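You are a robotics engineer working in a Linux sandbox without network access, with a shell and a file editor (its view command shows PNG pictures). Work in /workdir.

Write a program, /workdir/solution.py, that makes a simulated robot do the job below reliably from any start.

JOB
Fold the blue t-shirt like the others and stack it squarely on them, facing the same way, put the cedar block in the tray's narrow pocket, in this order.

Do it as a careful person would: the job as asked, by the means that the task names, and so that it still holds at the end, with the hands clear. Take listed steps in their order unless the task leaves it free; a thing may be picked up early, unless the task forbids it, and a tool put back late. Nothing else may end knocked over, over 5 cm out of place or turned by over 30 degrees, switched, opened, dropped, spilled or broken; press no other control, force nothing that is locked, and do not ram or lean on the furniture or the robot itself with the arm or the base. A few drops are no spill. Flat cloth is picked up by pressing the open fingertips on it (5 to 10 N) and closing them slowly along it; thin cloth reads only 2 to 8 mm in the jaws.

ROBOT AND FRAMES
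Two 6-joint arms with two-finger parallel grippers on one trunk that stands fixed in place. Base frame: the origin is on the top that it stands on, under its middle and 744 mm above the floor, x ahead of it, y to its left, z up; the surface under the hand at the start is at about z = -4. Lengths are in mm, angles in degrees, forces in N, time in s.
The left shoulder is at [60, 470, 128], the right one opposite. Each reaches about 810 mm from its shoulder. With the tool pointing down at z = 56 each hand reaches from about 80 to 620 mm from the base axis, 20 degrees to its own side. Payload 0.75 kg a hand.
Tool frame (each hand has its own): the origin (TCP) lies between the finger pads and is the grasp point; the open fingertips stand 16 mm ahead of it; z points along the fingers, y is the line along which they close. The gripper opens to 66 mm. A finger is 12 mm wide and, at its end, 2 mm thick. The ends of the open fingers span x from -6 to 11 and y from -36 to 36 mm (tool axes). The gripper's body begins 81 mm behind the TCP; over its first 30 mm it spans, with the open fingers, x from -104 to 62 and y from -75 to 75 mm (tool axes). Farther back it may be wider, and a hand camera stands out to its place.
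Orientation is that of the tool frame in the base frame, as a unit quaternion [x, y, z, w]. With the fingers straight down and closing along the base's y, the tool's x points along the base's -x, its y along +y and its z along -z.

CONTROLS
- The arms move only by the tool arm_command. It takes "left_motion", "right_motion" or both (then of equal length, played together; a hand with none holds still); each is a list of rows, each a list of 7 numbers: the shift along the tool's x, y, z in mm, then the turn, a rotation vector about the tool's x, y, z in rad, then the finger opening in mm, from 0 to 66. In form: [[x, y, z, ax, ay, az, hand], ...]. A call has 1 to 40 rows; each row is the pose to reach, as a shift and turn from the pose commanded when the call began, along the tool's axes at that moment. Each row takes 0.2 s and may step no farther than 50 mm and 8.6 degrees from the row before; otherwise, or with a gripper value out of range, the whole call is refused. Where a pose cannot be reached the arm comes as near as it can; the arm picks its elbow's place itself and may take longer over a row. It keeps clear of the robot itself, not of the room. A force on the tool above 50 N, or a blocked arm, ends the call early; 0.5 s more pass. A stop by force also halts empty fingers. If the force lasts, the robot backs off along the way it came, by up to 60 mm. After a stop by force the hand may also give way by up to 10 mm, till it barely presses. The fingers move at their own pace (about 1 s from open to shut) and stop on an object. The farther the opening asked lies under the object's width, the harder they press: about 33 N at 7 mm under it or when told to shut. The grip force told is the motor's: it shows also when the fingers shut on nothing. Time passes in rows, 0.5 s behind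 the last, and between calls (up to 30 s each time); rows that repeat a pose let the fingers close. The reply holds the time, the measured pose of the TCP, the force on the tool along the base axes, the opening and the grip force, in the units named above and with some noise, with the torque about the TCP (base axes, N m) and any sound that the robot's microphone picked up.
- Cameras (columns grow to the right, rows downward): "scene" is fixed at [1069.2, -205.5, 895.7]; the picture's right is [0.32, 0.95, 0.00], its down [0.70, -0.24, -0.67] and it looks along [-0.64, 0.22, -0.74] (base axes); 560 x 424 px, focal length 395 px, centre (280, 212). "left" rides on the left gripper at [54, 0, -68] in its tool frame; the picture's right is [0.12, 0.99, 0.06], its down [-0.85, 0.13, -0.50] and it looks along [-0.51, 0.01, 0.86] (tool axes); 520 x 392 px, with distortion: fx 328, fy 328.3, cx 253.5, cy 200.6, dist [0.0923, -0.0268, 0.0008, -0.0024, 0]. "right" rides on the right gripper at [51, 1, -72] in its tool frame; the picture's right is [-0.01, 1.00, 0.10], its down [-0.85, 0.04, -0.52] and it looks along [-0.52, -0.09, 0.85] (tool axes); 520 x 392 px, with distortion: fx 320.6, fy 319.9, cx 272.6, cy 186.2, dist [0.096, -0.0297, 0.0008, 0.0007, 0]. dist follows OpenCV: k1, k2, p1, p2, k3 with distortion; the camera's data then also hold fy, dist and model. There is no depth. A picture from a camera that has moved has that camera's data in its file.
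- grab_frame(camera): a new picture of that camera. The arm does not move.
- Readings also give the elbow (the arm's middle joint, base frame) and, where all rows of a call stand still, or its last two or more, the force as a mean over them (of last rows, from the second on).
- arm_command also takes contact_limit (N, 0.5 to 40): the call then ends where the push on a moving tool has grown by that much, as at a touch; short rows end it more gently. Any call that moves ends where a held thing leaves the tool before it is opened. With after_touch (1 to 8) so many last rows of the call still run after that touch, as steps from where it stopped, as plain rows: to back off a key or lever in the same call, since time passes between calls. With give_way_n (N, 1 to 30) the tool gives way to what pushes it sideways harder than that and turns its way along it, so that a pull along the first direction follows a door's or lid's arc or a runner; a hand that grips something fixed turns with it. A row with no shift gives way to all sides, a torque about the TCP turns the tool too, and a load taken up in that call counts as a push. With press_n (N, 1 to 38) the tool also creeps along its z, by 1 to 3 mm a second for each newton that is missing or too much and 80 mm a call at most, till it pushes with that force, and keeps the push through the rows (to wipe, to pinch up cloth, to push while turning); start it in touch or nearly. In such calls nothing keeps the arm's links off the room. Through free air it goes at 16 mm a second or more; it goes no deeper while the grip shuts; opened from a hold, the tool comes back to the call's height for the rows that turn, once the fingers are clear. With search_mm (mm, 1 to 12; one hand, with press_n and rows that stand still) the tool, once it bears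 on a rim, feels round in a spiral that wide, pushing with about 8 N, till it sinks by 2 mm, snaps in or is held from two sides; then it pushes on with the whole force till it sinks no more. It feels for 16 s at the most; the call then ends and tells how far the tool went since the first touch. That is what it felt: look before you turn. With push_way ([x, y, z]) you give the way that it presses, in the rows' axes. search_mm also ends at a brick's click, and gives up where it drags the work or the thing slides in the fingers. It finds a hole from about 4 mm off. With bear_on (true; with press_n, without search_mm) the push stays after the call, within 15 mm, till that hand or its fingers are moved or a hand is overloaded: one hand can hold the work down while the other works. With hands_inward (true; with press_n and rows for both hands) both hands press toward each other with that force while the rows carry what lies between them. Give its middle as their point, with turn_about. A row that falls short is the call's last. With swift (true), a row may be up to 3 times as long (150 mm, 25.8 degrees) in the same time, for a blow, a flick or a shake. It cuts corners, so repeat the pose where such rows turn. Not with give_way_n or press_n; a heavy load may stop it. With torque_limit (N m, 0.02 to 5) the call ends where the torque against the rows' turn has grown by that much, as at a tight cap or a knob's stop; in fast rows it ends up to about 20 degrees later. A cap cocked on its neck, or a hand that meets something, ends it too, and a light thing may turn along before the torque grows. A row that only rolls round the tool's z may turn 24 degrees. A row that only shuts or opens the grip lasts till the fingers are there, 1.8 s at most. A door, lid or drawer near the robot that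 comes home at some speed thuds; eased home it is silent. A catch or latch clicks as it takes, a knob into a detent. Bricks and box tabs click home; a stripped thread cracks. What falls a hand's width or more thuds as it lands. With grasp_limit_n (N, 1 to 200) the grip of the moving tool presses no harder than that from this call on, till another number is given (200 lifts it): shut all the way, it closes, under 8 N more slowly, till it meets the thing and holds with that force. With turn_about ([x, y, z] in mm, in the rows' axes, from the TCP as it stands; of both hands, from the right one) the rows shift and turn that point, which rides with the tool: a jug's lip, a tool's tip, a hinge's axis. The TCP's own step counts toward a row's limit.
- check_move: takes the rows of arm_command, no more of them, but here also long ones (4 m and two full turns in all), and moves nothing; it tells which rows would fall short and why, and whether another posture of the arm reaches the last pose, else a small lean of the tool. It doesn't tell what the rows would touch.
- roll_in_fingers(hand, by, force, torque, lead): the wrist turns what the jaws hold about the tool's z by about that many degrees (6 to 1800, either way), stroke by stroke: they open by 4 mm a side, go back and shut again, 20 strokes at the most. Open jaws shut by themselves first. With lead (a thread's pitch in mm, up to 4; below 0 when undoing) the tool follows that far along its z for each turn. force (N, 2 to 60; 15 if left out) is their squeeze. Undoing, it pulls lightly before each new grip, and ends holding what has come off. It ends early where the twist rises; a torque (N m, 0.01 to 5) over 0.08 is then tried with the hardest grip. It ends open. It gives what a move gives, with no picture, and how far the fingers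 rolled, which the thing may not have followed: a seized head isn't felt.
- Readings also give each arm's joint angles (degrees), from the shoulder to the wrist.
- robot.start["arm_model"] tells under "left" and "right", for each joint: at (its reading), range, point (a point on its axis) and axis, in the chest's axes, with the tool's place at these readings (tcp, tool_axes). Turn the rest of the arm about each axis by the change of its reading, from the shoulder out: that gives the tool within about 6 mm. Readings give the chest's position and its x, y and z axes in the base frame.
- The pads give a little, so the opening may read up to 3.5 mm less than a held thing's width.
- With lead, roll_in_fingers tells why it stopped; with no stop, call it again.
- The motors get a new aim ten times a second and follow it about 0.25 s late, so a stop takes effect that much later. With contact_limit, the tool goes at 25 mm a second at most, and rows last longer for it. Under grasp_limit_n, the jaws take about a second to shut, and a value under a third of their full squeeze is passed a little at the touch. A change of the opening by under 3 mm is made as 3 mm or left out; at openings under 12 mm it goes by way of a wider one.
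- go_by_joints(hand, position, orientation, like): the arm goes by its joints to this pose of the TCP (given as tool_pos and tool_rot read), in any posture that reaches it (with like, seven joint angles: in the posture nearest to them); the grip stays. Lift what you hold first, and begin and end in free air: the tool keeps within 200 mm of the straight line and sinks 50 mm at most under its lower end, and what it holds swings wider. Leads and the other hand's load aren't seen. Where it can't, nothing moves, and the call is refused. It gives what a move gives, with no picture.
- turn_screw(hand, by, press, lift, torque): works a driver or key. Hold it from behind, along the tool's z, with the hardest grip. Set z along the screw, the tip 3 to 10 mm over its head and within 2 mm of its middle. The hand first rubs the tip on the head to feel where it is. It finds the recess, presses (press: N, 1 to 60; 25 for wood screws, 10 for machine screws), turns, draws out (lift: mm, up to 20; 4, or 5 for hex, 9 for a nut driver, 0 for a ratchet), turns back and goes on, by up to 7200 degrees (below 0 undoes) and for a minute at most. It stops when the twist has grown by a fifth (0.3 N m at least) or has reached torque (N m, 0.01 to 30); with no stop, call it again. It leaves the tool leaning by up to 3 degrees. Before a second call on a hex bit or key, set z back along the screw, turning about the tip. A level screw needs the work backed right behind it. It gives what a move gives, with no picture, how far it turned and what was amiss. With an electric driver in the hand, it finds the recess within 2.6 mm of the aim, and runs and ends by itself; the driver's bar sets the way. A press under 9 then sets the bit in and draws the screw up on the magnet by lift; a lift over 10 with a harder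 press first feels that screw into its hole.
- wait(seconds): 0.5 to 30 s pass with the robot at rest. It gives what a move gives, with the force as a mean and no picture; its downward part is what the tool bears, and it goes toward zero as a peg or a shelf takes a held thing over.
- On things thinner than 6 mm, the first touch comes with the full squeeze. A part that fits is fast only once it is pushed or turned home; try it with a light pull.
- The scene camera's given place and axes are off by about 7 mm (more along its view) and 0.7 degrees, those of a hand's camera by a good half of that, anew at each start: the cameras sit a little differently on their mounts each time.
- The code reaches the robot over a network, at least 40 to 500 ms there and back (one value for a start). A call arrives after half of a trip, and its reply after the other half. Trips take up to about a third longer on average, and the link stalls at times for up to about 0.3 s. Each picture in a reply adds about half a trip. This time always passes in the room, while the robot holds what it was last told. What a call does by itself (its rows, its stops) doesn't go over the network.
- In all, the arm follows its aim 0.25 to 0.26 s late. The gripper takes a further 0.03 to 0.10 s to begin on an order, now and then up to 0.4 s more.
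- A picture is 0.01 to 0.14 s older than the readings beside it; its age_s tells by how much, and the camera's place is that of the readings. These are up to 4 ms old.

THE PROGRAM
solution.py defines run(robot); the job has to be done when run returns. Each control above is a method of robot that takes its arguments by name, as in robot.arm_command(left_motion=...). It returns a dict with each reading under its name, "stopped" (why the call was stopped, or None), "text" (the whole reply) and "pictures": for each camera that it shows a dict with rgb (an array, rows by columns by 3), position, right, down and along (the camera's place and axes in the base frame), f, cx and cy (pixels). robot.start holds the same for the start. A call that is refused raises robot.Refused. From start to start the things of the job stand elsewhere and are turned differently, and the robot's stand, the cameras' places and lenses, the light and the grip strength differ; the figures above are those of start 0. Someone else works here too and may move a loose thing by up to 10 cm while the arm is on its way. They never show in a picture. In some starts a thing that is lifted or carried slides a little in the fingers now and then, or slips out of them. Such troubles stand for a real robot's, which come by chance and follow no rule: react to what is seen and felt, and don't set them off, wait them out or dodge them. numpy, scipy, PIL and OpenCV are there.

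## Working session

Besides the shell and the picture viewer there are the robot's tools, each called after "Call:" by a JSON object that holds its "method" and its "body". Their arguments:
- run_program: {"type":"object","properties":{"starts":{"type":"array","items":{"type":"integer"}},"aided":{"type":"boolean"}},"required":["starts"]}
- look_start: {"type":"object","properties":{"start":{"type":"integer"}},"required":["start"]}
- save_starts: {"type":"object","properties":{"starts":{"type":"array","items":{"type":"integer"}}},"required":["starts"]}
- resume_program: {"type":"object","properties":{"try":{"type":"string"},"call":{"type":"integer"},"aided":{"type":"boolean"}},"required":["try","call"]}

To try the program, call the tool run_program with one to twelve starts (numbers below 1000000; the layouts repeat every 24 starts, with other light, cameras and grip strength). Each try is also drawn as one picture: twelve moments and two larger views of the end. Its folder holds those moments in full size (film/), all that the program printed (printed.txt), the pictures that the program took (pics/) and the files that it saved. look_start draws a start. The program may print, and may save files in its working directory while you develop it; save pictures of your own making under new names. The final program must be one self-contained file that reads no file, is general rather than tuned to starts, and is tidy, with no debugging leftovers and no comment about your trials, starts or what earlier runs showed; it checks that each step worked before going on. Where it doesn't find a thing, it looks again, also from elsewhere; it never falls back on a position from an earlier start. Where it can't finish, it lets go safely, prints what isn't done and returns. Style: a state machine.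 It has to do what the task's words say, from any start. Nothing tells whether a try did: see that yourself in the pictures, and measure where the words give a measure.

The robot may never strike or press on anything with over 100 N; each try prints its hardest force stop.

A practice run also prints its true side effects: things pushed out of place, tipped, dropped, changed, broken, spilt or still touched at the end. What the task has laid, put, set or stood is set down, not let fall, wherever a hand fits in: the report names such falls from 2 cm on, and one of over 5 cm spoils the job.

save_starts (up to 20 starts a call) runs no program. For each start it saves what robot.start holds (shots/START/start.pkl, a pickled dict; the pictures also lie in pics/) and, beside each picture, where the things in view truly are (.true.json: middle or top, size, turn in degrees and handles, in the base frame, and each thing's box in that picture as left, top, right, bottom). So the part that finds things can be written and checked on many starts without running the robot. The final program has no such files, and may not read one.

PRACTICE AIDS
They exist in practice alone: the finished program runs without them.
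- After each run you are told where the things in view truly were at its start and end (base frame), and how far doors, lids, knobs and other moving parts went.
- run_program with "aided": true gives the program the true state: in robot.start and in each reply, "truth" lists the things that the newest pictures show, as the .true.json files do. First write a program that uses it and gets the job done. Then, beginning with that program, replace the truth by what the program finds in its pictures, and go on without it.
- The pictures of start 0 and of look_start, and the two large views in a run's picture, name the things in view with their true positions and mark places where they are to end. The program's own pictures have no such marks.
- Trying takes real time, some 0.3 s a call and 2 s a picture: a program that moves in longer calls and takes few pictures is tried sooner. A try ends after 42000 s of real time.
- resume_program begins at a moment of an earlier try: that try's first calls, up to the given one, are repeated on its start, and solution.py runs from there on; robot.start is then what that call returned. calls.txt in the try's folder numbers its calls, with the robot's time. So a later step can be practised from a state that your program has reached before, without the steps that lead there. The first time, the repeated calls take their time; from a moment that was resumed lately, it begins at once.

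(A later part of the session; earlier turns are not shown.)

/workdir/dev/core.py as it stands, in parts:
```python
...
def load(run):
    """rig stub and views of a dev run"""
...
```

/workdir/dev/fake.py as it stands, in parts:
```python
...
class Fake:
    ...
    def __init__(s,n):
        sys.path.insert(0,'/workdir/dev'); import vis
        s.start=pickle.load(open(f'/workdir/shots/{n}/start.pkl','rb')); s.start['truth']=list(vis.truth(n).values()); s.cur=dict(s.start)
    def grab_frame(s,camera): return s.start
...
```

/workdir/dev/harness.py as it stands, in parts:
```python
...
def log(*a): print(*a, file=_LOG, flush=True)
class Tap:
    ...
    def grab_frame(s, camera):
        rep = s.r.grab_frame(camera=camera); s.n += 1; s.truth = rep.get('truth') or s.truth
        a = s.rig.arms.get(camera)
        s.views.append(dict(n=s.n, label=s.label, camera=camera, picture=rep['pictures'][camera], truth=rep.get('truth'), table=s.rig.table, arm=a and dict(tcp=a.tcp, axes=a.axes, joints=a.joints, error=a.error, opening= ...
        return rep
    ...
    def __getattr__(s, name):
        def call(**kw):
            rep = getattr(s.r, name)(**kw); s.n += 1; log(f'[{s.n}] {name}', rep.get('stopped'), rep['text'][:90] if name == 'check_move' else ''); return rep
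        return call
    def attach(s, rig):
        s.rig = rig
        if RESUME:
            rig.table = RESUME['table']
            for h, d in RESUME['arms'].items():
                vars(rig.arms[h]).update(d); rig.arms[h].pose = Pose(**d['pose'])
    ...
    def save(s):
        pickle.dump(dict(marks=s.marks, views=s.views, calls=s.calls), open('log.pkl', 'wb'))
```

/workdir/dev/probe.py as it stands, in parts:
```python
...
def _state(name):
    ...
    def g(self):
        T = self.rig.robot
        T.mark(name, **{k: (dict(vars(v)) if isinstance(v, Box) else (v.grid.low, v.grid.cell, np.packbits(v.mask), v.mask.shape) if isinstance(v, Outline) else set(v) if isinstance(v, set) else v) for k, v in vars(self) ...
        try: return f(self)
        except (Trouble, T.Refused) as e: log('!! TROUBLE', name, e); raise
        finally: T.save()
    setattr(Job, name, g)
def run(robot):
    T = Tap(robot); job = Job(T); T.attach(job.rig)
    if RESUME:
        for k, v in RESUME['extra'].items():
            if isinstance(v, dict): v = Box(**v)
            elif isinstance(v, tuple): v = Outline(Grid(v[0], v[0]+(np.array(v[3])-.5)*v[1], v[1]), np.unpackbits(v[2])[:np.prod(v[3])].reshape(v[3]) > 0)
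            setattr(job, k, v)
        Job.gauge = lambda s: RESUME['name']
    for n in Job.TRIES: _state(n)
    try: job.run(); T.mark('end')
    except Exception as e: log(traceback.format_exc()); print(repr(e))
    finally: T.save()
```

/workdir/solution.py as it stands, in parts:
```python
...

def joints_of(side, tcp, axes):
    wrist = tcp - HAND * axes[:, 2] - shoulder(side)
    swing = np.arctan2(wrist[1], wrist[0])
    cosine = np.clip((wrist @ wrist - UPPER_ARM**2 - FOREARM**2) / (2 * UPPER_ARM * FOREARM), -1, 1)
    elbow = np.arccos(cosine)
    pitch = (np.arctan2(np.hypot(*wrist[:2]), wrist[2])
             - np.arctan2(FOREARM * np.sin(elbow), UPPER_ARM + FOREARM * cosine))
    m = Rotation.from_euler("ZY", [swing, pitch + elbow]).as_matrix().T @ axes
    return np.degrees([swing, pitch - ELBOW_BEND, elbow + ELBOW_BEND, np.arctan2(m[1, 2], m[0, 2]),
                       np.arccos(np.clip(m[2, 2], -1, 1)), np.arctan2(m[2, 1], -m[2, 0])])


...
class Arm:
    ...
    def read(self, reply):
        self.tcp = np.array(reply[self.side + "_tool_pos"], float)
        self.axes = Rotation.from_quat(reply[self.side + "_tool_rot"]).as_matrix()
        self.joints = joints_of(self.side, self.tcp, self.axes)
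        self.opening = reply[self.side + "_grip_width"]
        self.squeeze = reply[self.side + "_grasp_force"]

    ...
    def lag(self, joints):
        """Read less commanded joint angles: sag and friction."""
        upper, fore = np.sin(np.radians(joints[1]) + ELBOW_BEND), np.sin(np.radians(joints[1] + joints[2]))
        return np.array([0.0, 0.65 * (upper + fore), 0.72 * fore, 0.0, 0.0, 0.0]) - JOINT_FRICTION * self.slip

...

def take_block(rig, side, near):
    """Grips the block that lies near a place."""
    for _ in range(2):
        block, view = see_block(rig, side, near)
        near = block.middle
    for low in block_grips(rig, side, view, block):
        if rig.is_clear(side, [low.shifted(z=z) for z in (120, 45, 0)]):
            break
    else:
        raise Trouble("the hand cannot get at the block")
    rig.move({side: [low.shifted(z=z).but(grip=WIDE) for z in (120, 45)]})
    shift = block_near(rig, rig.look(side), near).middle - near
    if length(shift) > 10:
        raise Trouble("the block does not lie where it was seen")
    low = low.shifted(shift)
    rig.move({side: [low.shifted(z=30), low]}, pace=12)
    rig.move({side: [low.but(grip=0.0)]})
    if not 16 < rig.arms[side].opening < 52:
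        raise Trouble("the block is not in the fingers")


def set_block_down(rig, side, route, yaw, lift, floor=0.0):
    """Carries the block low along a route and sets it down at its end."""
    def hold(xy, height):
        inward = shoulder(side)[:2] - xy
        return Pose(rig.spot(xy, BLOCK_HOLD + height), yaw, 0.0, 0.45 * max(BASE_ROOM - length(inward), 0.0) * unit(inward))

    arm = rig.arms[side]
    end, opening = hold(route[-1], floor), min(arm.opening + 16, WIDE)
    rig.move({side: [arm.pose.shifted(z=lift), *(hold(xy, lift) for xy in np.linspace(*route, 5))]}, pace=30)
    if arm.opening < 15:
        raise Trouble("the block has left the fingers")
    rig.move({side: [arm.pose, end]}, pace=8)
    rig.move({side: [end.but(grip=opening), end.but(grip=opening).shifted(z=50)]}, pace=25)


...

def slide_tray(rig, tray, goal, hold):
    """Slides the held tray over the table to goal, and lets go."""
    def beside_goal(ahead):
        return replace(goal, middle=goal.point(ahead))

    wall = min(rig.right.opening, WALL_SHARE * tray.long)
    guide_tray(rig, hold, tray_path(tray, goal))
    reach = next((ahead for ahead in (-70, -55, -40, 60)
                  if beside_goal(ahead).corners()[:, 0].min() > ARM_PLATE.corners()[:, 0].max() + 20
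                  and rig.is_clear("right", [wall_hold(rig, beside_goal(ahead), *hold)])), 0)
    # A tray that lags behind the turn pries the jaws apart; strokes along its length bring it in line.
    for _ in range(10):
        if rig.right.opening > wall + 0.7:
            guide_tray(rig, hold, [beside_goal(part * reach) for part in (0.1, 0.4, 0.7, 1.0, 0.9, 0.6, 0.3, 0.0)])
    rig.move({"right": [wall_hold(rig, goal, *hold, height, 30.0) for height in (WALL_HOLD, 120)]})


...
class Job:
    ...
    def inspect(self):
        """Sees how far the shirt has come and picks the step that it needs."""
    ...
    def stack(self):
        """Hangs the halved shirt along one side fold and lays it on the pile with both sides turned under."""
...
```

```bash
cd /workdir && cat src/[a-y]_*.py > solution.py && python3 -c "import solution" && cp solution.py tmp/final_042.py && head -30 solution.py
```

```text
"""Folds the blue t-shirt onto the pile in the tray, then puts the cedar block in the tray's narrow pocket.

The states of Job, in their usual order:
    gauge, survey                      calibrate both arms on the table's grain, measure the tray and the pile
    park_block                         set the block aside, out of the shirt's way
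    draw_out, spread, lay_flat, halve  open the shirt and fold it in half; inspect picks each of these by what it sees
    fetch_tray, stack, smooth          slide the pile within reach of both hands and lay the shirt on it, sides under
    check_stack, return_tray           measure the stack and slide the tray back to its place
    place_block                        set the block down in the pocket

Lengths are in mm and angles in degrees, in the base frame.
"""

from collections import Counter
from contextlib import suppress
from copy import copy
from dataclasses import dataclass, field, replace
from itertools import product

import cv2
import numpy as np
from scipy import ndimage
from scipy.optimize import least_squares
from scipy.spatial.transform import Rotation

SIDES = ("left", "right")
SIGN = {"left": 1.0, "right": -1.0}


class Trouble(Exception):
```

Call:
{"method": "run_program", "body": {"starts": [1008,1009,1010,1011,1012,1013,1014,1015,1016,1017,1018,1019]}}

```text
start 1008: the program ran to its end; ended at 408 s after 247 calls; force stops 0; side effects: none; picture: runs/042_start1008/film.png
truly, at the start (base frame, mm): blue whale t-shirt middle [613.0, 427.0, 26.0], its own corners (two of the hem, then the upper outer ends) [[581.0, 417.0, 4.0], [606.0, 409.0, -3.0], [667.0, 338.0, -3.0], [591.0, 528.0, -3.0]], the middle of its top edge [658.0, 442.0, -3.0], 21% lying open; cedar block middle [403.0, 456.0, 7.0], turned -170.0 degrees; tray's narrow pocket top [443.0, -392.0, 1.0], turned 113.0 degrees; bamboo wardrobe tray middle [557.0, -343.0, 4.0], turned 113.0 degrees; folded green t-shirt middle [608.0, -343.0, 30.0]; folded yellow t-shirt middle [590.0, -328.0, 10.0]
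truly, at the end (base frame, mm): blue whale t-shirt middle [623.0, -341.0, 50.0], its own corners (two of the hem, then the upper outer ends) [[545.0, -430.0, 40.0], [524.0, -363.0, 41.0], [623.0, -380.0, 48.0], [585.0, -317.0, 40.0]], the middle of its top edge [526.0, -391.0, 52.0], 28% lying open; cedar block middle [456.0, -400.0, 12.0], turned 117.0 degrees; tray's narrow pocket top [450.0, -394.0, 1.0], turned 116.0 degrees; bamboo wardrobe tray middle [562.0, -339.0, 4.0], turned 116.0 degrees; folded green t-shirt middle [613.0, -337.0, 28.0]; folded yellow t-shirt middle [594.0, -322.0, 10.0]
Done.

start 1009: the program ran to its end; ended at 482 s after 256 calls; force stops 0; side effects: none; picture: runs/042_start1009/film.png
truly, at the start (base frame, mm): blue whale t-shirt middle [586.0, 343.0, 25.0], its own corners (two of the hem, then the upper outer ends) [[553.0, 335.0, 3.0], [578.0, 326.0, -4.0], [637.0, 253.0, -5.0], [567.0, 445.0, -4.0]], the middle of its top edge [631.0, 357.0, -4.0], 21% lying open; cedar block middle [399.0, 393.0, 6.0], turned -162.0 degrees; tray's narrow pocket top [235.0, -319.0, -1.0], turned 88.0 degrees; folded green t-shirt middle [395.0, -324.0, 29.0]; folded yellow t-shirt middle [397.0, -322.0, 9.0]; bamboo wardrobe tray middle [361.0, -322.0, 2.0], turned 88.0 degrees
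truly, at the end (base frame, mm): blue whale t-shirt middle [420.0, -314.0, 48.0], its own corners (two of the hem, then the upper outer ends) [[313.0, -346.0, 40.0], [334.0, -242.0, 45.0], [397.0, -324.0, 48.0], [393.0, -264.0, 36.0]], the middle of its top edge [311.0, -322.0, 54.0], 27% lying open; cedar block middle [249.0, -304.0, 11.0], turned 88.0 degrees; tray's narrow pocket top [247.0, -303.0, -1.0], turned 89.0 degrees; folded green t-shirt middle [409.0, -311.0, 27.0]; folded yellow t-shirt middle [411.0, -308.0, 9.0]; bamboo wardrobe tray middle [373.0, -306.0, 2.0], turned 89.0 degrees
Done.

start 1010: the program ran to its end; ended at 467 s after 254 calls; force stops 0; side effects: none; picture: runs/042_start1010/film.png
truly, at the start (base frame, mm): blue whale t-shirt middle [549.0, 512.0, 26.0], its own corners (two of the hem, then the upper outer ends) [[520.0, 495.0, 4.0], [546.0, 493.0, -3.0], [621.0, 436.0, -4.0], [507.0, 606.0, -3.0]], the middle of its top edge [590.0, 536.0, -3.0], 21% lying open; cedar block middle [386.0, 394.0, 5.0], turned 167.0 degrees; tray's narrow pocket top [393.0, -342.0, 0.0], turned 98.0 degrees; folded green t-shirt middle [551.0, -321.0, 30.0]; bamboo wardrobe tray middle [517.0, -325.0, 3.0], turned 98.0 degrees; folded yellow t-shirt middle [553.0, -318.0, 10.0]
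truly, at the end (base frame, mm): blue whale t-shirt middle [562.0, -316.0, 49.0], its own corners (two of the hem, then the upper outer ends) [[460.0, -349.0, 41.0], [469.0, -275.0, 43.0], [528.0, -351.0, 51.0], [537.0, -273.0, 36.0]], the middle of its top edge [453.0, -332.0, 47.0], 27% lying open; cedar block middle [397.0, -337.0, 10.0], turned 98.0 degrees; tray's narrow pocket top [394.0, -334.0, 0.0], turned 99.0 degrees; folded green t-shirt middle [552.0, -317.0, 28.0]; bamboo wardrobe tray middle [518.0, -314.0, 3.0], turned 99.0 degrees; folded yellow t-shirt middle [554.0, -314.0, 9.0]
Done.

start 1011: the program ran to its end; ended at 399 s after 265 calls; force stops 0; side effects: none; picture: runs/042_start1011/film.png
truly, at the start (base frame, mm): blue whale t-shirt middle [405.0, 506.0, 22.0], its own corners (two of the hem, then the upper outer ends) [[376.0, 488.0, 0.0], [403.0, 487.0, -7.0], [480.0, 434.0, -7.0], [356.0, 597.0, -7.0]], the middle of its top edge [444.0, 532.0, -7.0], 22% lying open; cedar block middle [215.0, 395.0, 3.0], turned -7.0 degrees; tray's narrow pocket top [382.0, -286.0, -3.0], turned 67.0 degrees; folded green t-shirt middle [525.0, -346.0, 26.0]; bamboo wardrobe tray middle [495.0, -333.0, 0.0], turned 67.0 degrees; folded yellow t-shirt middle [528.0, -345.0, 6.0]
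truly, at the end (base frame, mm): blue whale t-shirt middle [545.0, -338.0, 46.0], its own corners (two of the hem, then the upper outer ends) [[440.0, -318.0, 37.0], [465.0, -270.0, 37.0], [498.0, -361.0, 49.0], [558.0, -289.0, 33.0]], the middle of its top edge [443.0, -299.0, 45.0], 27% lying open; cedar block middle [390.0, -282.0, 7.0], turned -105.0 degrees; tray's narrow pocket top [389.0, -280.0, -3.0], turned 72.0 degrees; folded green t-shirt middle [535.0, -332.0, 24.0]; bamboo wardrobe tray middle [505.0, -317.0, 0.0], turned 72.0 degrees; folded yellow t-shirt middle [538.0, -330.0, 6.0]
Done.

start 1012: the program ran to its end; ended at 318 s after 193 calls; force stops 0; side effects: none; picture: runs/042_start1012/film.png
truly, at the start (base frame, mm): blue whale t-shirt middle [507.0, 362.0, 27.0], its own corners (two of the hem, then the upper outer ends) [[475.0, 353.0, 5.0], [500.0, 344.0, -2.0], [559.0, 271.0, -2.0], [488.0, 464.0, -2.0]], the middle of its top edge [553.0, 375.0, -2.0], 21% lying open; cedar block middle [326.0, 426.0, 7.0], turned -29.0 degrees; tray's narrow pocket top [164.0, -270.0, 1.0], turned 86.0 degrees; folded green t-shirt middle [321.0, -283.0, 31.0]; folded yellow t-shirt middle [323.0, -280.0, 11.0]; bamboo wardrobe tray middle [288.0, -279.0, 4.0], turned 86.0 degrees
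truly, at the end (base frame, mm): blue whale t-shirt middle [365.0, 151.0, 5.0], its own corners (two of the hem, then the upper outer ends) [[302.0, 104.0, 0.0], [434.0, -91.0, 18.0], [161.0, 50.0, 6.0], [501.0, 376.0, 8.0]], the middle of its top edge [269.0, 287.0, -1.0], 65% lying open; cedar block middle [141.0, -89.0, 7.0], turned -171.0 degrees; tray's narrow pocket top [164.0, -270.0, 1.0], turned 86.0 degrees; folded green t-shirt middle [321.0, -283.0, 31.0]; folded yellow t-shirt middle [323.0, -280.0, 11.0]; bamboo wardrobe tray middle [288.0, -279.0, 4.0], turned 86.0 degrees
park_block: the block does not lie where it was seen
Not done: the blue shirt is not folded squarely on the pile; the cedar block is not in the tray's narrow pocket

start 1013: the program ran to its end; ended at 567 s after 389 calls; force stops 0; side effects: linen tray was pushed out of place; picture: runs/042_start1013/film.png
truly, at the start (base frame, mm): blue whale t-shirt middle [446.0, 331.0, 29.0], its own corners (two of the hem, then the upper outer ends) [[418.0, 311.0, 7.0], [445.0, 312.0, 0.0], [525.0, 263.0, 0.0], [394.0, 420.0, 0.0]], the middle of its top edge [484.0, 359.0, 0.0], 21% lying open; cedar block middle [347.0, 244.0, 9.0], turned -105.0 degrees; tray's narrow pocket top [310.0, -286.0, 3.0], turned 52.0 degrees; bamboo wardrobe tray middle [402.0, -358.0, 6.0], turned 52.0 degrees; folded green t-shirt middle [423.0, -377.0, 33.0]; folded yellow t-shirt middle [426.0, -376.0, 13.0]
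truly, at the end (base frame, mm): blue whale t-shirt middle [356.0, -209.0, 53.0], its own corners (two of the hem, then the upper outer ends) [[371.0, -312.0, 44.0], [305.0, -302.0, 44.0], [376.0, -237.0, 54.0], [305.0, -233.0, 41.0]], the middle of its top edge [348.0, -317.0, 47.0], 28% lying open; cedar block middle [134.0, -85.0, 9.0], turned -172.0 degrees; tray's narrow pocket top [339.0, -361.0, 3.0], turned 180.0 degrees; folded green t-shirt middle [351.0, -215.0, 32.0]; bamboo wardrobe tray middle [339.0, -244.0, 6.0], turned 180.0 degrees; folded yellow t-shirt middle [349.0, -213.0, 13.0]
check_stack: the tray's walls are not in sight
check_stack: the tray's walls are not in sight
return_tray: the tray's walls are not in sight
return_tray: the tray's walls are not in sight
return_tray: the tray's walls are not in sight
return_tray: the tray's walls are not in sight
return_tray: the tray's walls are not in sight
return_tray: the tray's walls are not in sight
place_block: the tray's walls are not in sight
place_block: the tray's walls are not in sight
place_block: the tray's walls are not in sight
place_block: the tray's walls are not in sight
place_block: the tray's walls are not in sight
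place_block: the tray's walls are not in sight
Not done: the blue shirt is not folded squarely on the pile; the cedar block is not in the tray's narrow pocket; the tray is not back in its place

start 1014: the program ran to its end; ended at 375 s after 261 calls; force stops 0; side effects: none; picture: runs/042_start1014/film.png
truly, at the start (base frame, mm): blue whale t-shirt middle [384.0, 557.0, 27.0], its own corners (two of the hem, then the upper outer ends) [[360.0, 533.0, 5.0], [386.0, 538.0, -2.0], [474.0, 505.0, -2.0], [316.0, 635.0, -2.0]], the middle of its top edge [416.0, 591.0, -1.0], 21% lying open; cedar block middle [208.0, 496.0, 7.0], turned -57.0 degrees; tray's narrow pocket top [372.0, -263.0, 2.0], turned 106.0 degrees; bamboo wardrobe tray middle [499.0, -227.0, 5.0], turned 106.0 degrees; folded green t-shirt middle [533.0, -218.0, 32.0]; folded yellow t-shirt middle [534.0, -215.0, 12.0]
truly, at the end (base frame, mm): blue whale t-shirt middle [547.0, -212.0, 52.0], its own corners (two of the hem, then the upper outer ends) [[443.0, -251.0, 43.0], [454.0, -199.0, 42.0], [534.0, -254.0, 49.0], [512.0, -170.0, 37.0]], the middle of its top edge [439.0, -242.0, 55.0], 26% lying open; cedar block middle [379.0, -250.0, 13.0], turned 108.0 degrees; tray's narrow pocket top [377.0, -250.0, 2.0], turned 108.0 degrees; bamboo wardrobe tray middle [502.0, -210.0, 5.0], turned 108.0 degrees; folded green t-shirt middle [541.0, -203.0, 30.0]; folded yellow t-shirt middle [542.0, -200.0, 11.0]
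Done.

start 1015: the program ran to its end; ended at 387 s after 250 calls; force stops 0; side effects: none; picture: runs/042_start1015/film.png
truly, at the start (base frame, mm): blue whale t-shirt middle [611.0, 355.0, 28.0], its own corners (two of the hem, then the upper outer ends) [[582.0, 336.0, 6.0], [609.0, 335.0, -1.0], [688.0, 285.0, -2.0], [560.0, 445.0, -1.0]], the middle of its top edge [649.0, 382.0, -1.0], 21% lying open; cedar block middle [449.0, 430.0, 8.0], turned 146.0 degrees; tray's narrow pocket top [327.0, -396.0, 2.0], turned 88.0 degrees; folded green t-shirt middle [478.0, -402.0, 32.0]; bamboo wardrobe tray middle [446.0, -400.0, 5.0], turned 88.0 degrees; folded yellow t-shirt middle [480.0, -399.0, 12.0]
truly, at the end (base frame, mm): blue whale t-shirt middle [492.0, -409.0, 51.0], its own corners (two of the hem, then the upper outer ends) [[386.0, -427.0, 43.0], [395.0, -354.0, 43.0], [452.0, -448.0, 50.0], [480.0, -358.0, 39.0]], the middle of its top edge [384.0, -403.0, 49.0], 27% lying open; cedar block middle [331.0, -400.0, 12.0], turned -91.0 degrees; tray's narrow pocket top [329.0, -400.0, 2.0], turned 89.0 degrees; folded green t-shirt middle [478.0, -410.0, 30.0]; bamboo wardrobe tray middle [448.0, -403.0, 5.0], turned 89.0 degrees; folded yellow t-shirt middle [481.0, -408.0, 11.0]
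Done.

start 1016: the program ran to its end; ended at 475 s after 258 calls; force stops 0; side effects: none; picture: runs/042_start1016/film.png
truly, at the start (base frame, mm): blue whale t-shirt middle [427.0, 371.0, 25.0], its own corners (two of the hem, then the upper outer ends) [[393.0, 370.0, 3.0], [416.0, 356.0, -4.0], [457.0, 272.0, -4.0], [430.0, 475.0, -4.0]], the middle of its top edge [474.0, 375.0, -4.0], 21% lying open; cedar block middle [335.0, 411.0, 5.0], turned -22.0 degrees; tray's narrow pocket top [336.0, -322.0, 0.0], turned 80.0 degrees; folded green t-shirt middle [495.0, -352.0, 29.0]; bamboo wardrobe tray middle [462.0, -345.0, 3.0], turned 80.0 degrees; folded yellow t-shirt middle [498.0, -350.0, 9.0]
truly, at the end (base frame, mm): blue whale t-shirt middle [506.0, -349.0, 50.0], its own corners (two of the hem, then the upper outer ends) [[379.0, -369.0, 39.0], [425.0, -294.0, 41.0], [471.0, -371.0, 54.0], [487.0, -299.0, 36.0]], the middle of its top edge [400.0, -330.0, 46.0], 28% lying open; cedar block middle [345.0, -313.0, 10.0], turned -98.0 degrees; tray's narrow pocket top [344.0, -312.0, 0.0], turned 81.0 degrees; folded green t-shirt middle [505.0, -343.0, 28.0]; bamboo wardrobe tray middle [471.0, -331.0, 3.0], turned 81.0 degrees; folded yellow t-shirt middle [507.0, -341.0, 9.0]
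Done.

start 1017: the program ran to its end; ended at 381 s after 269 calls; force stops 0; side effects: none; picture: runs/042_start1017/film.png
truly, at the start (base frame, mm): blue whale t-shirt middle [418.0, 425.0, 23.0], its own corners (two of the hem, then the upper outer ends) [[387.0, 411.0, 1.0], [413.0, 406.0, -6.0], [482.0, 343.0, -6.0], [384.0, 522.0, -6.0]], the middle of its top edge [460.0, 445.0, -6.0], 22% lying open; cedar block middle [249.0, 303.0, 5.0], turned 10.0 degrees; tray's narrow pocket top [234.0, -342.0, -2.0], turned 92.0 degrees; folded green t-shirt middle [399.0, -339.0, 27.0]; folded yellow t-shirt middle [401.0, -336.0, 8.0]; bamboo wardrobe tray middle [364.0, -339.0, 1.0], turned 92.0 degrees
truly, at the end (base frame, mm): blue whale t-shirt middle [421.0, -343.0, 47.0], its own corners (two of the hem, then the upper outer ends) [[320.0, -362.0, 39.0], [324.0, -304.0, 38.0], [378.0, -380.0, 46.0], [413.0, -293.0, 35.0]], the middle of its top edge [309.0, -346.0, 44.0], 28% lying open; cedar block middle [244.0, -344.0, 10.0], turned -89.0 degrees; tray's narrow pocket top [244.0, -341.0, -2.0], turned 92.0 degrees; folded green t-shirt middle [410.0, -343.0, 26.0]; folded yellow t-shirt middle [412.0, -341.0, 7.0]; bamboo wardrobe tray middle [373.0, -337.0, 1.0], turned 92.0 degrees
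park_block: the block is not in the fingers
Done.

start 1018: the program ran to its end; ended at 368 s after 294 calls; force stops 0; side effects: none; picture: runs/042_start1018/film.png
truly, at the start (base frame, mm): blue whale t-shirt middle [275.0, 383.0, 21.0], its own corners (two of the hem, then the upper outer ends) [[243.0, 374.0, -2.0], [268.0, 365.0, -9.0], [327.0, 292.0, -9.0], [256.0, 484.0, -8.0]], the middle of its top edge [320.0, 396.0, -8.0], 21% lying open; cedar block middle [118.0, 346.0, 1.0], turned 148.0 degrees; tray's narrow pocket top [310.0, -428.0, -5.0], turned 113.0 degrees; folded green t-shirt middle [453.0, -367.0, 25.0]; bamboo wardrobe tray middle [422.0, -379.0, -2.0], turned 113.0 degrees; folded yellow t-shirt middle [454.0, -364.0, 5.0]
truly, at the end (base frame, mm): blue whale t-shirt middle [454.0, -360.0, 45.0], its own corners (two of the hem, then the upper outer ends) [[360.0, -436.0, 29.0], [364.0, -370.0, 40.0], [454.0, -413.0, 40.0], [401.0, -332.0, 32.0]], the middle of its top edge [357.0, -411.0, 46.0], 26% lying open; cedar block middle [313.0, -421.0, 6.0], turned 117.0 degrees; tray's narrow pocket top [314.0, -421.0, -5.0], turned 116.0 degrees; folded green t-shirt middle [453.0, -349.0, 23.0]; bamboo wardrobe tray middle [424.0, -367.0, -2.0], turned 116.0 degrees; folded yellow t-shirt middle [454.0, -346.0, 4.0]
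Done.

start 1019: the program ran to its end; ended at 218 s after 140 calls; force stops 0; side effects: none; picture: runs/042_start1019/film.png
truly, at the start (base frame, mm): blue whale t-shirt middle [621.0, 252.0, 22.0], its own corners (two of the hem, then the upper outer ends) [[588.0, 245.0, 0.0], [613.0, 235.0, -7.0], [668.0, 159.0, -7.0], [607.0, 355.0, -6.0]], the middle of its top edge [667.0, 264.0, -6.0], 21% lying open; cedar block middle [421.0, 310.0, 4.0], turned 159.0 degrees; tray's narrow pocket top [263.0, -390.0, -3.0], turned 59.0 degrees
truly, at the end (base frame, mm): blue whale t-shirt middle [620.0, 252.0, 21.0], its own corners (two of the hem, then the upper outer ends) [[588.0, 245.0, 0.0], [613.0, 235.0, -7.0], [668.0, 159.0, -7.0], [607.0, 355.0, -6.0]], the middle of its top edge [667.0, 263.0, -6.0], 22% lying open; cedar block middle [134.0, -84.0, 4.0], turned -171.0 degrees; tray's narrow pocket top [263.0, -390.0, -3.0], turned 59.0 degrees; folded green t-shirt middle [407.0, -478.0, 27.0]; folded yellow t-shirt middle [411.0, -477.0, 7.0]; bamboo wardrobe tray middle [377.0, -459.0, 0.0], turned 59.0 degrees
draw_out: the shirt does not lie where it was seen
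draw_out: the left hand did not catch the cloth
draw_out: the shirt does not lie where it was seen
draw_out: the shirt does not lie where it was seen
Not done: the blue shirt is not folded squarely on the pile; the cedar block is not in the tray's narrow pocket
```

View /workdir/runs/042_start1012/film.png

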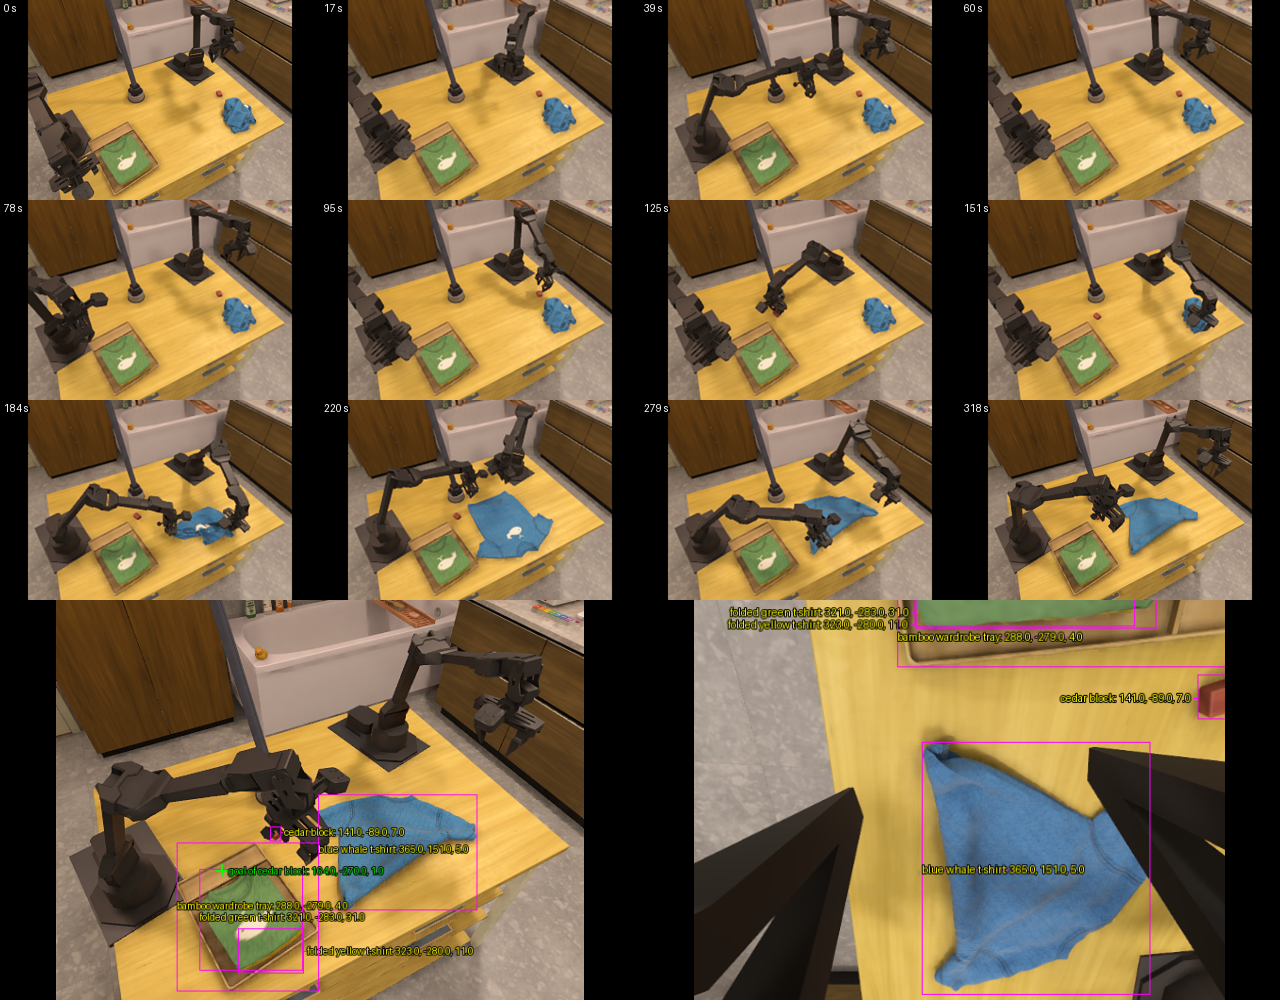

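View /workdir/runs/042_start1013/film.png

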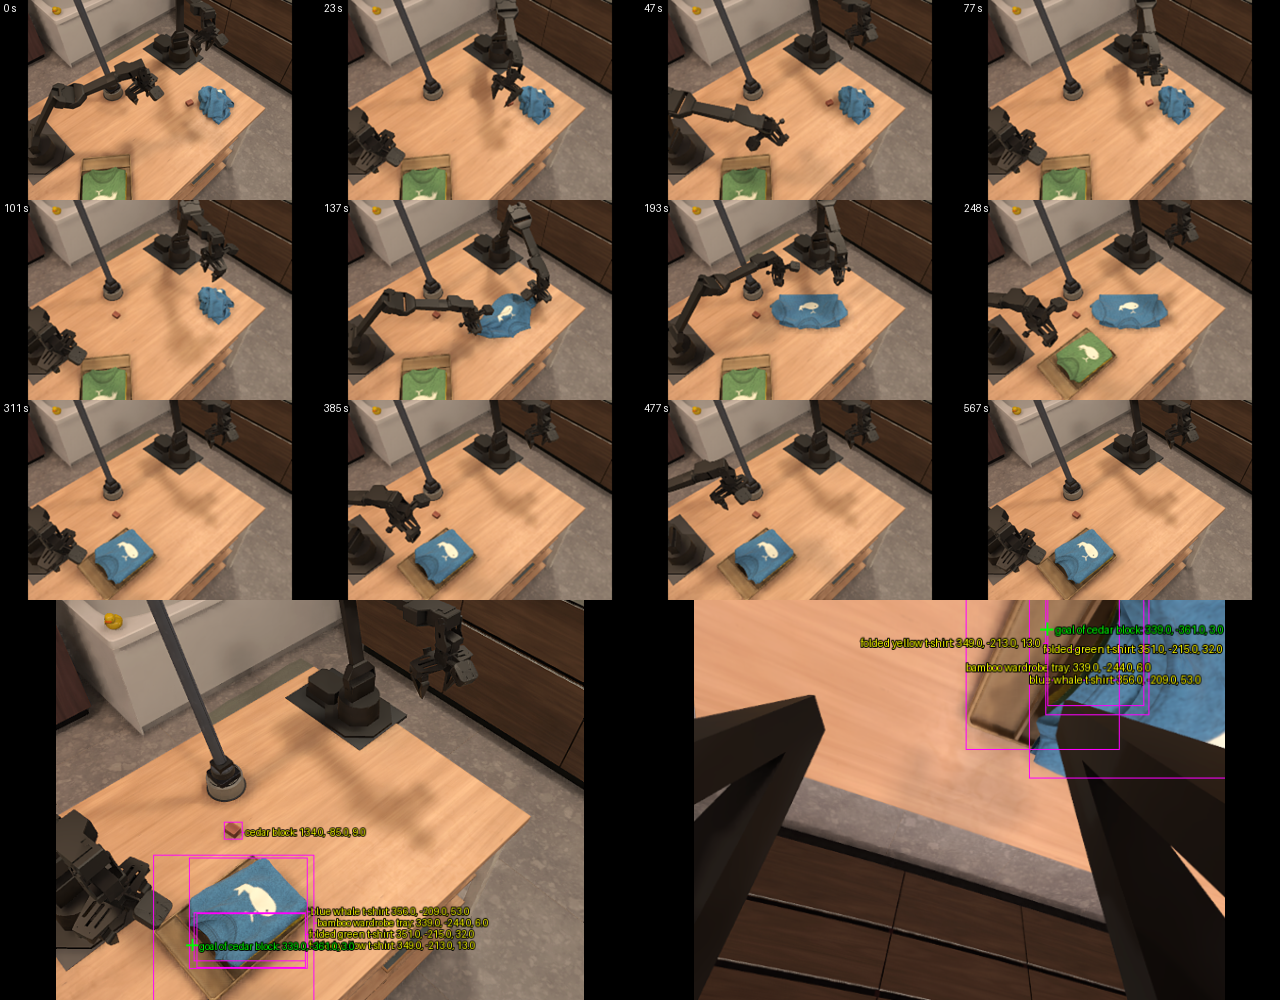

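View /workdir/runs/042_start1019/film.png

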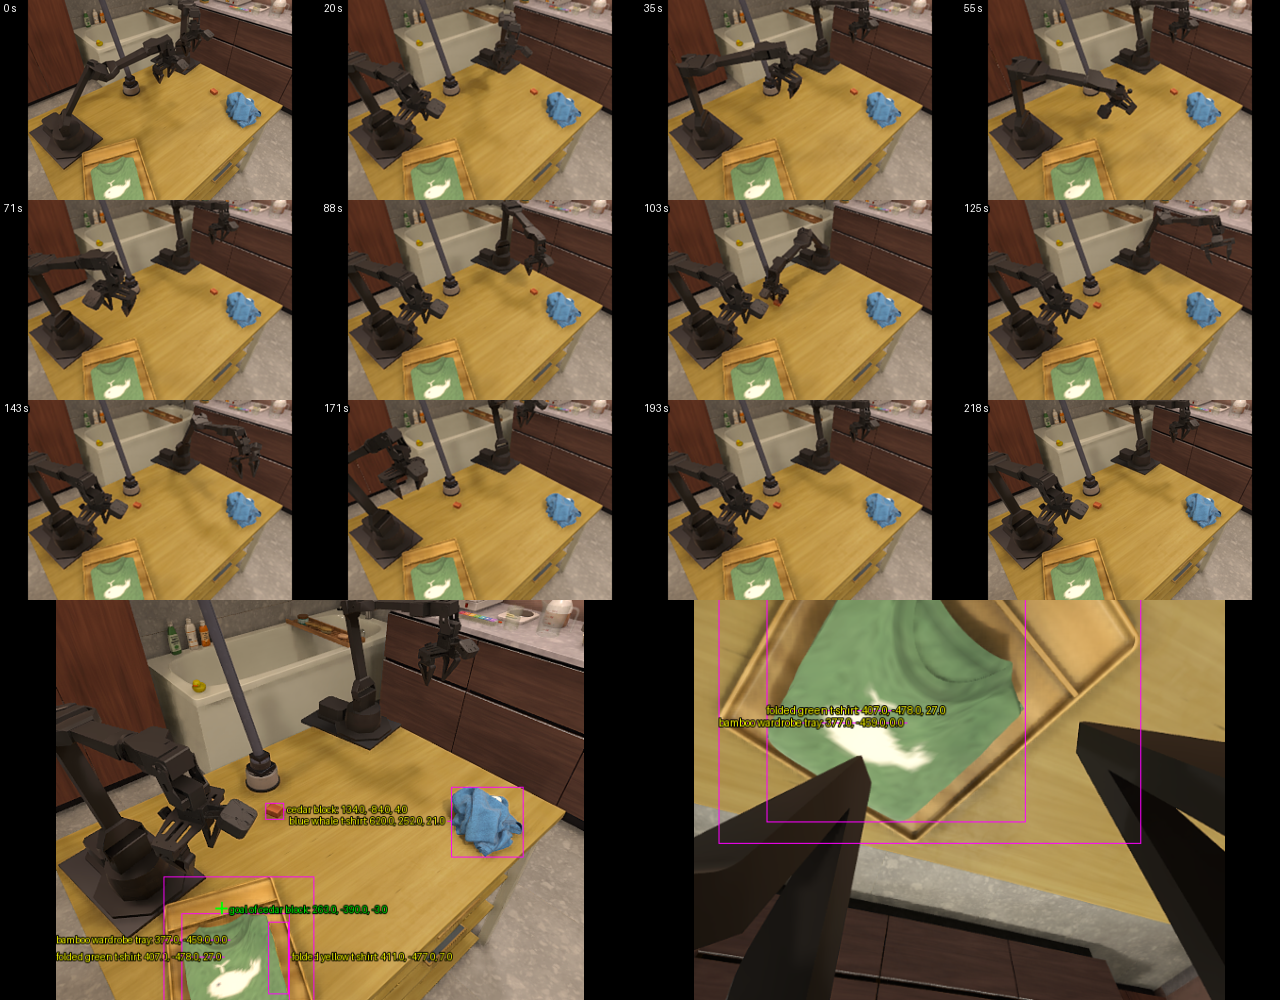

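```bash
cd /workdir; ls runs/042_start1019/pics | head -12; cat runs/042_start1019/pics/$(ls runs/042_start1019/pics | grep json | sed -n 6p); head -12 runs/042_start1019/calls.txt | cut -c1-300
```

```text
000_left.json
000_left.png
000_right.json
000_right.png
000_scene.json
000_scene.png
005_left.json
005_left.png
007_left.json
007_left.png
009_left.json
009_left.png
{"position": [235.7, 6.4, 261.4], "right": [0.8907, 0.4527, -0.0408], "down": [0.3235, -0.5685, 0.7564], "along": [0.3193, -0.687, -0.6528], "f": 324.0, "cx": 263.4, "cy": 197.9, "fy": 324.1, "dist": [0.1, -0.0178, 0.0008, -0.0017, 0], "model": "radial", "age_s": 0.136}1 1.7 s go_by_joints
2 3.9 s go_by_joints
3 6.6 s arm_command
4 6.8 s grab_frame
5 8.7 s arm_command
6 9.0 s grab_frame
7 11.3 s arm_command
8 11.5 s grab_frame
9 13.4 s arm_command
10 13.6 s grab_frame
11 15.5 s arm_command
12 15.8 s grab_frame
```

Call:
{"method": "save_starts", "body": {"starts": [1008,1009,1010,1011,1012,1013,1014,1015,1016,1017,1018,1019]}}

```text
shots/1008: start.pkl, pics/000_scene.true.json, pics/000_right.true.json, pics/000_left.true.json
shots/1009: start.pkl, pics/000_scene.true.json, pics/000_right.true.json, pics/000_left.true.json
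shots/1010: start.pkl, pics/000_scene.true.json, pics/000_right.true.json, pics/000_left.true.json
shots/1011: start.pkl, pics/000_scene.true.json, pics/000_right.true.json, pics/000_left.true.json
shots/1012: start.pkl, pics/000_scene.true.json, pics/000_right.true.json, pics/000_left.true.json
shots/1013: start.pkl, pics/000_scene.true.json, pics/000_right.true.json, pics/000_left.true.json
shots/1014: start.pkl, pics/000_scene.true.json, pics/000_right.true.json, pics/000_left.true.json
shots/1015: start.pkl, pics/000_scene.true.json, pics/000_right.true.json, pics/000_left.true.json
shots/1016: start.pkl, pics/000_scene.true.json, pics/000_right.true.json, pics/000_left.true.json
shots/1017: start.pkl, pics/000_scene.true.json, pics/000_right.true.json, pics/000_left.true.json
shots/1018: start.pkl, pics/000_scene.true.json, pics/000_right.true.json, pics/000_left.true.json
shots/1019: start.pkl, pics/000_scene.true.json, pics/000_right.true.json, pics/000_left.true.json
```

```bash
cd /workdir && cat > dev/replay.py <<'EOF'
"""replay.py runs : runs a plain run's own solution.py against its saved pictures and an ideal arm; writes dev.txt and log.pkl"""
import sys,pickle,os,glob,json,numpy as np,types
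from PIL import Image
from scipy.spatial.transform import Rotation as Rot
def axes(p):
    u,_,v=np.linalg.svd(np.stack([p['right'],p['down'],p['along']],1)); return u@v
class End(BaseException): pass
class Fake:
    class Refused(Exception): pass
    def __init__(s,run,G):
        s.G=G; s.run=run; n=run.split('start')[-1]
        s.start=pickle.load(open(f'/workdir/shots/{n}/start.pkl','rb')); s.cur={k:v for k,v in s.start.items() if k!='pictures'}; s.cur['text']=''; s.n=0
        s.calls=[l.split() for l in open(run+'/calls.txt')]; s.mount={}
        s.said=[l.strip() for l in open(run+'/printed.txt')]
        for h in('left','right'):
            R=Rot.from_quat(s.start[h+'_tool_rot']).as_matrix(); p=s.start['pictures'][h]
            s.mount[h]=R.T@(np.array(p['position'])-s.start[h+'_tool_pos']),R.T@axes(p)
    def step(s,name):
        s.n+=1
        if s.n>len(s.calls) or s.calls[s.n-1][3]!=name: print('diverged at',s.n,name); raise End
        s.cur['time']=s.calls[s.n-1][1]
    def pic(s,n,h):
        f=f'{s.run}/pics/{n+1:03d}_{h}'
        if os.path.exists(f+'.json'): return dict(json.load(open(f+'.json')),rgb=np.array(Image.open(f+'.png').convert('RGB')))
    def grab_frame(s,camera):
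        s.step('grab_frame'); p=s.pic(s.n,camera)
        if p is None: print('diverged at picture',s.n); raise End
        return dict(s.cur,pictures={camera:p})
    def check_move(s,**k):
        s.step('check_move'); return dict(text='short' if s.calls[s.n][3]=='check_move' else 'ok')
    def settle(s):
        k=s.n
        while k<len(s.calls) and s.calls[k][3]=='grab_frame':
            k+=1
            for h in('left','right'):
                p=s.pic(k,h)
                if p:
                    R=axes(p)@s.mount[h][1].T; s.cur[h+'_tool_pos']=np.array(p['position'])-R@s.mount[h][0]; s.cur[h+'_tool_rot']=Rot.from_matrix(R).as_quat()
        return dict(s.cur)
    def go_by_joints(s,hand,position,orientation,like):
        s.step('go_by_joints'); s.cur[hand+'_tool_pos']=position; s.cur[hand+'_tool_rot']=orientation; return s.settle()
    def arm_command(s,**kw):
        s.step('arm_command'); import inspect
        names=[f.function for f in inspect.stack(0)]
        for h in('left','right'):
            rows=kw.get(h+'_motion')
            if not rows: continue
            a=s.rig().arms[h]; o,F=a.command; r=np.array(rows[-1]); G=s.G
            q=G['joints_of'](h,o+F@r[:3],F@Rot.from_rotvec(r[3:6]).as_matrix()); p,R=G['pose_of'](h,q+a.lag(q))
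            least=30 if {'take_block','set_block_down'}&set(names) else 3
            if s.n in EMPTY: least=0
            if 'slide_tray' in names and sum(c[3]=='arm_command' for c in s.calls[s.n:s.n+5])-(s.calls[s.n][3]!='check_move' and s.calls[s.n+4][3]=='arm_command')>=4: least=7
            s.cur[h+'_tool_pos']=p; s.cur[h+'_tool_rot']=Rot.from_matrix(R).as_quat(); s.cur[h+'_grip_width']=max(r[6],least)
        return s.settle()
EMPTY=[int(x) for x in sys.argv[2:]]
for run in sorted(glob.glob('/workdir/runs/'+sys.argv[1])):
    os.chdir(run); m=types.ModuleType('sol'); sys.modules['sol']=m; G=vars(m)
    exec(compile(open('solution.py').read()+open('/workdir/dev/harness.py').read()+'STARTS={}\nRESUME=None\n'+open('/workdir/dev/probe.py').read().replace('finally: T.save()\n    setattr','finally: pass\n    setattr').replace('T.attach(job.rig)','T.attach(job.rig); robot.rig=lambda: job.rig'),'sol','exec'),G)
    print(run)
    try: G['run'](Fake(run,G))
    except End: pass
EOF
ls runs/042_start1019/pics | tail -30; for s in 1012 1013 1019; do timeout 250 python3 dev/replay.py 042_start$s; done
```

```text
117_left.json
117_left.png
119_left.json
119_left.png
122_left.json
122_left.png
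133_left.json
133_left.png
134_right.json
134_right.png
137_left.json
137_left.png
140_left.json
140_left.png
142_left.json
142_left.png
144_left.json
144_left.png
151_left.json
151_left.png
152_right.json
152_right.png
155_left.json
155_left.png
158_left.json
158_left.png
160_left.json
160_left.png
162_left.json
162_left.png
/workdir/runs/042_start1012
diverged at picture 10
/workdir/runs/042_start1013
diverged at picture 10
/workdir/runs/042_start1019
diverged at picture 10
```

```bash
cd /workdir && grep -c grab_frame runs/042_start1019/calls.txt; ls runs/042_start1019/pics/*.json | wc -l; python3 - <<'EOF'
s=open('dev/replay.py').read()
s=s.replace("""        f=f'{s.run}/pics/{n+1:03d}_{h}'
        if os.path.exists(f+'.json'): return""","""        f=s.files[n][:-5]
        if f.endswith(h): return""")
s=s.replace("""        s.said=""","""        s.files=dict(zip([int(c[0]) for c in s.calls if c[3]=='grab_frame'],sorted(glob.glob(run+'/pics/*.json'))[3:]))
        s.said=""")
open('dev/replay.py','w').write(s)
EOF
(timeout 500 python3 dev/replay.py 042_start1012;  timeout 250 python3 dev/replay.py 042_start1019) & timeout 550 python3 dev/replay.py 042_start1013; wait
```

```text
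55
58
/workdir/runs/042_start1012
park_block: the block does not lie where it was seen
diverged at picture 179
/workdir/runs/042_start1013
diverged at 165 grab_frame
/workdir/runs/042_start1019
draw_out: the shirt does not lie where it was seen
draw_out: the shirt does not lie where it was seen
diverged at 107 grab_frame
```

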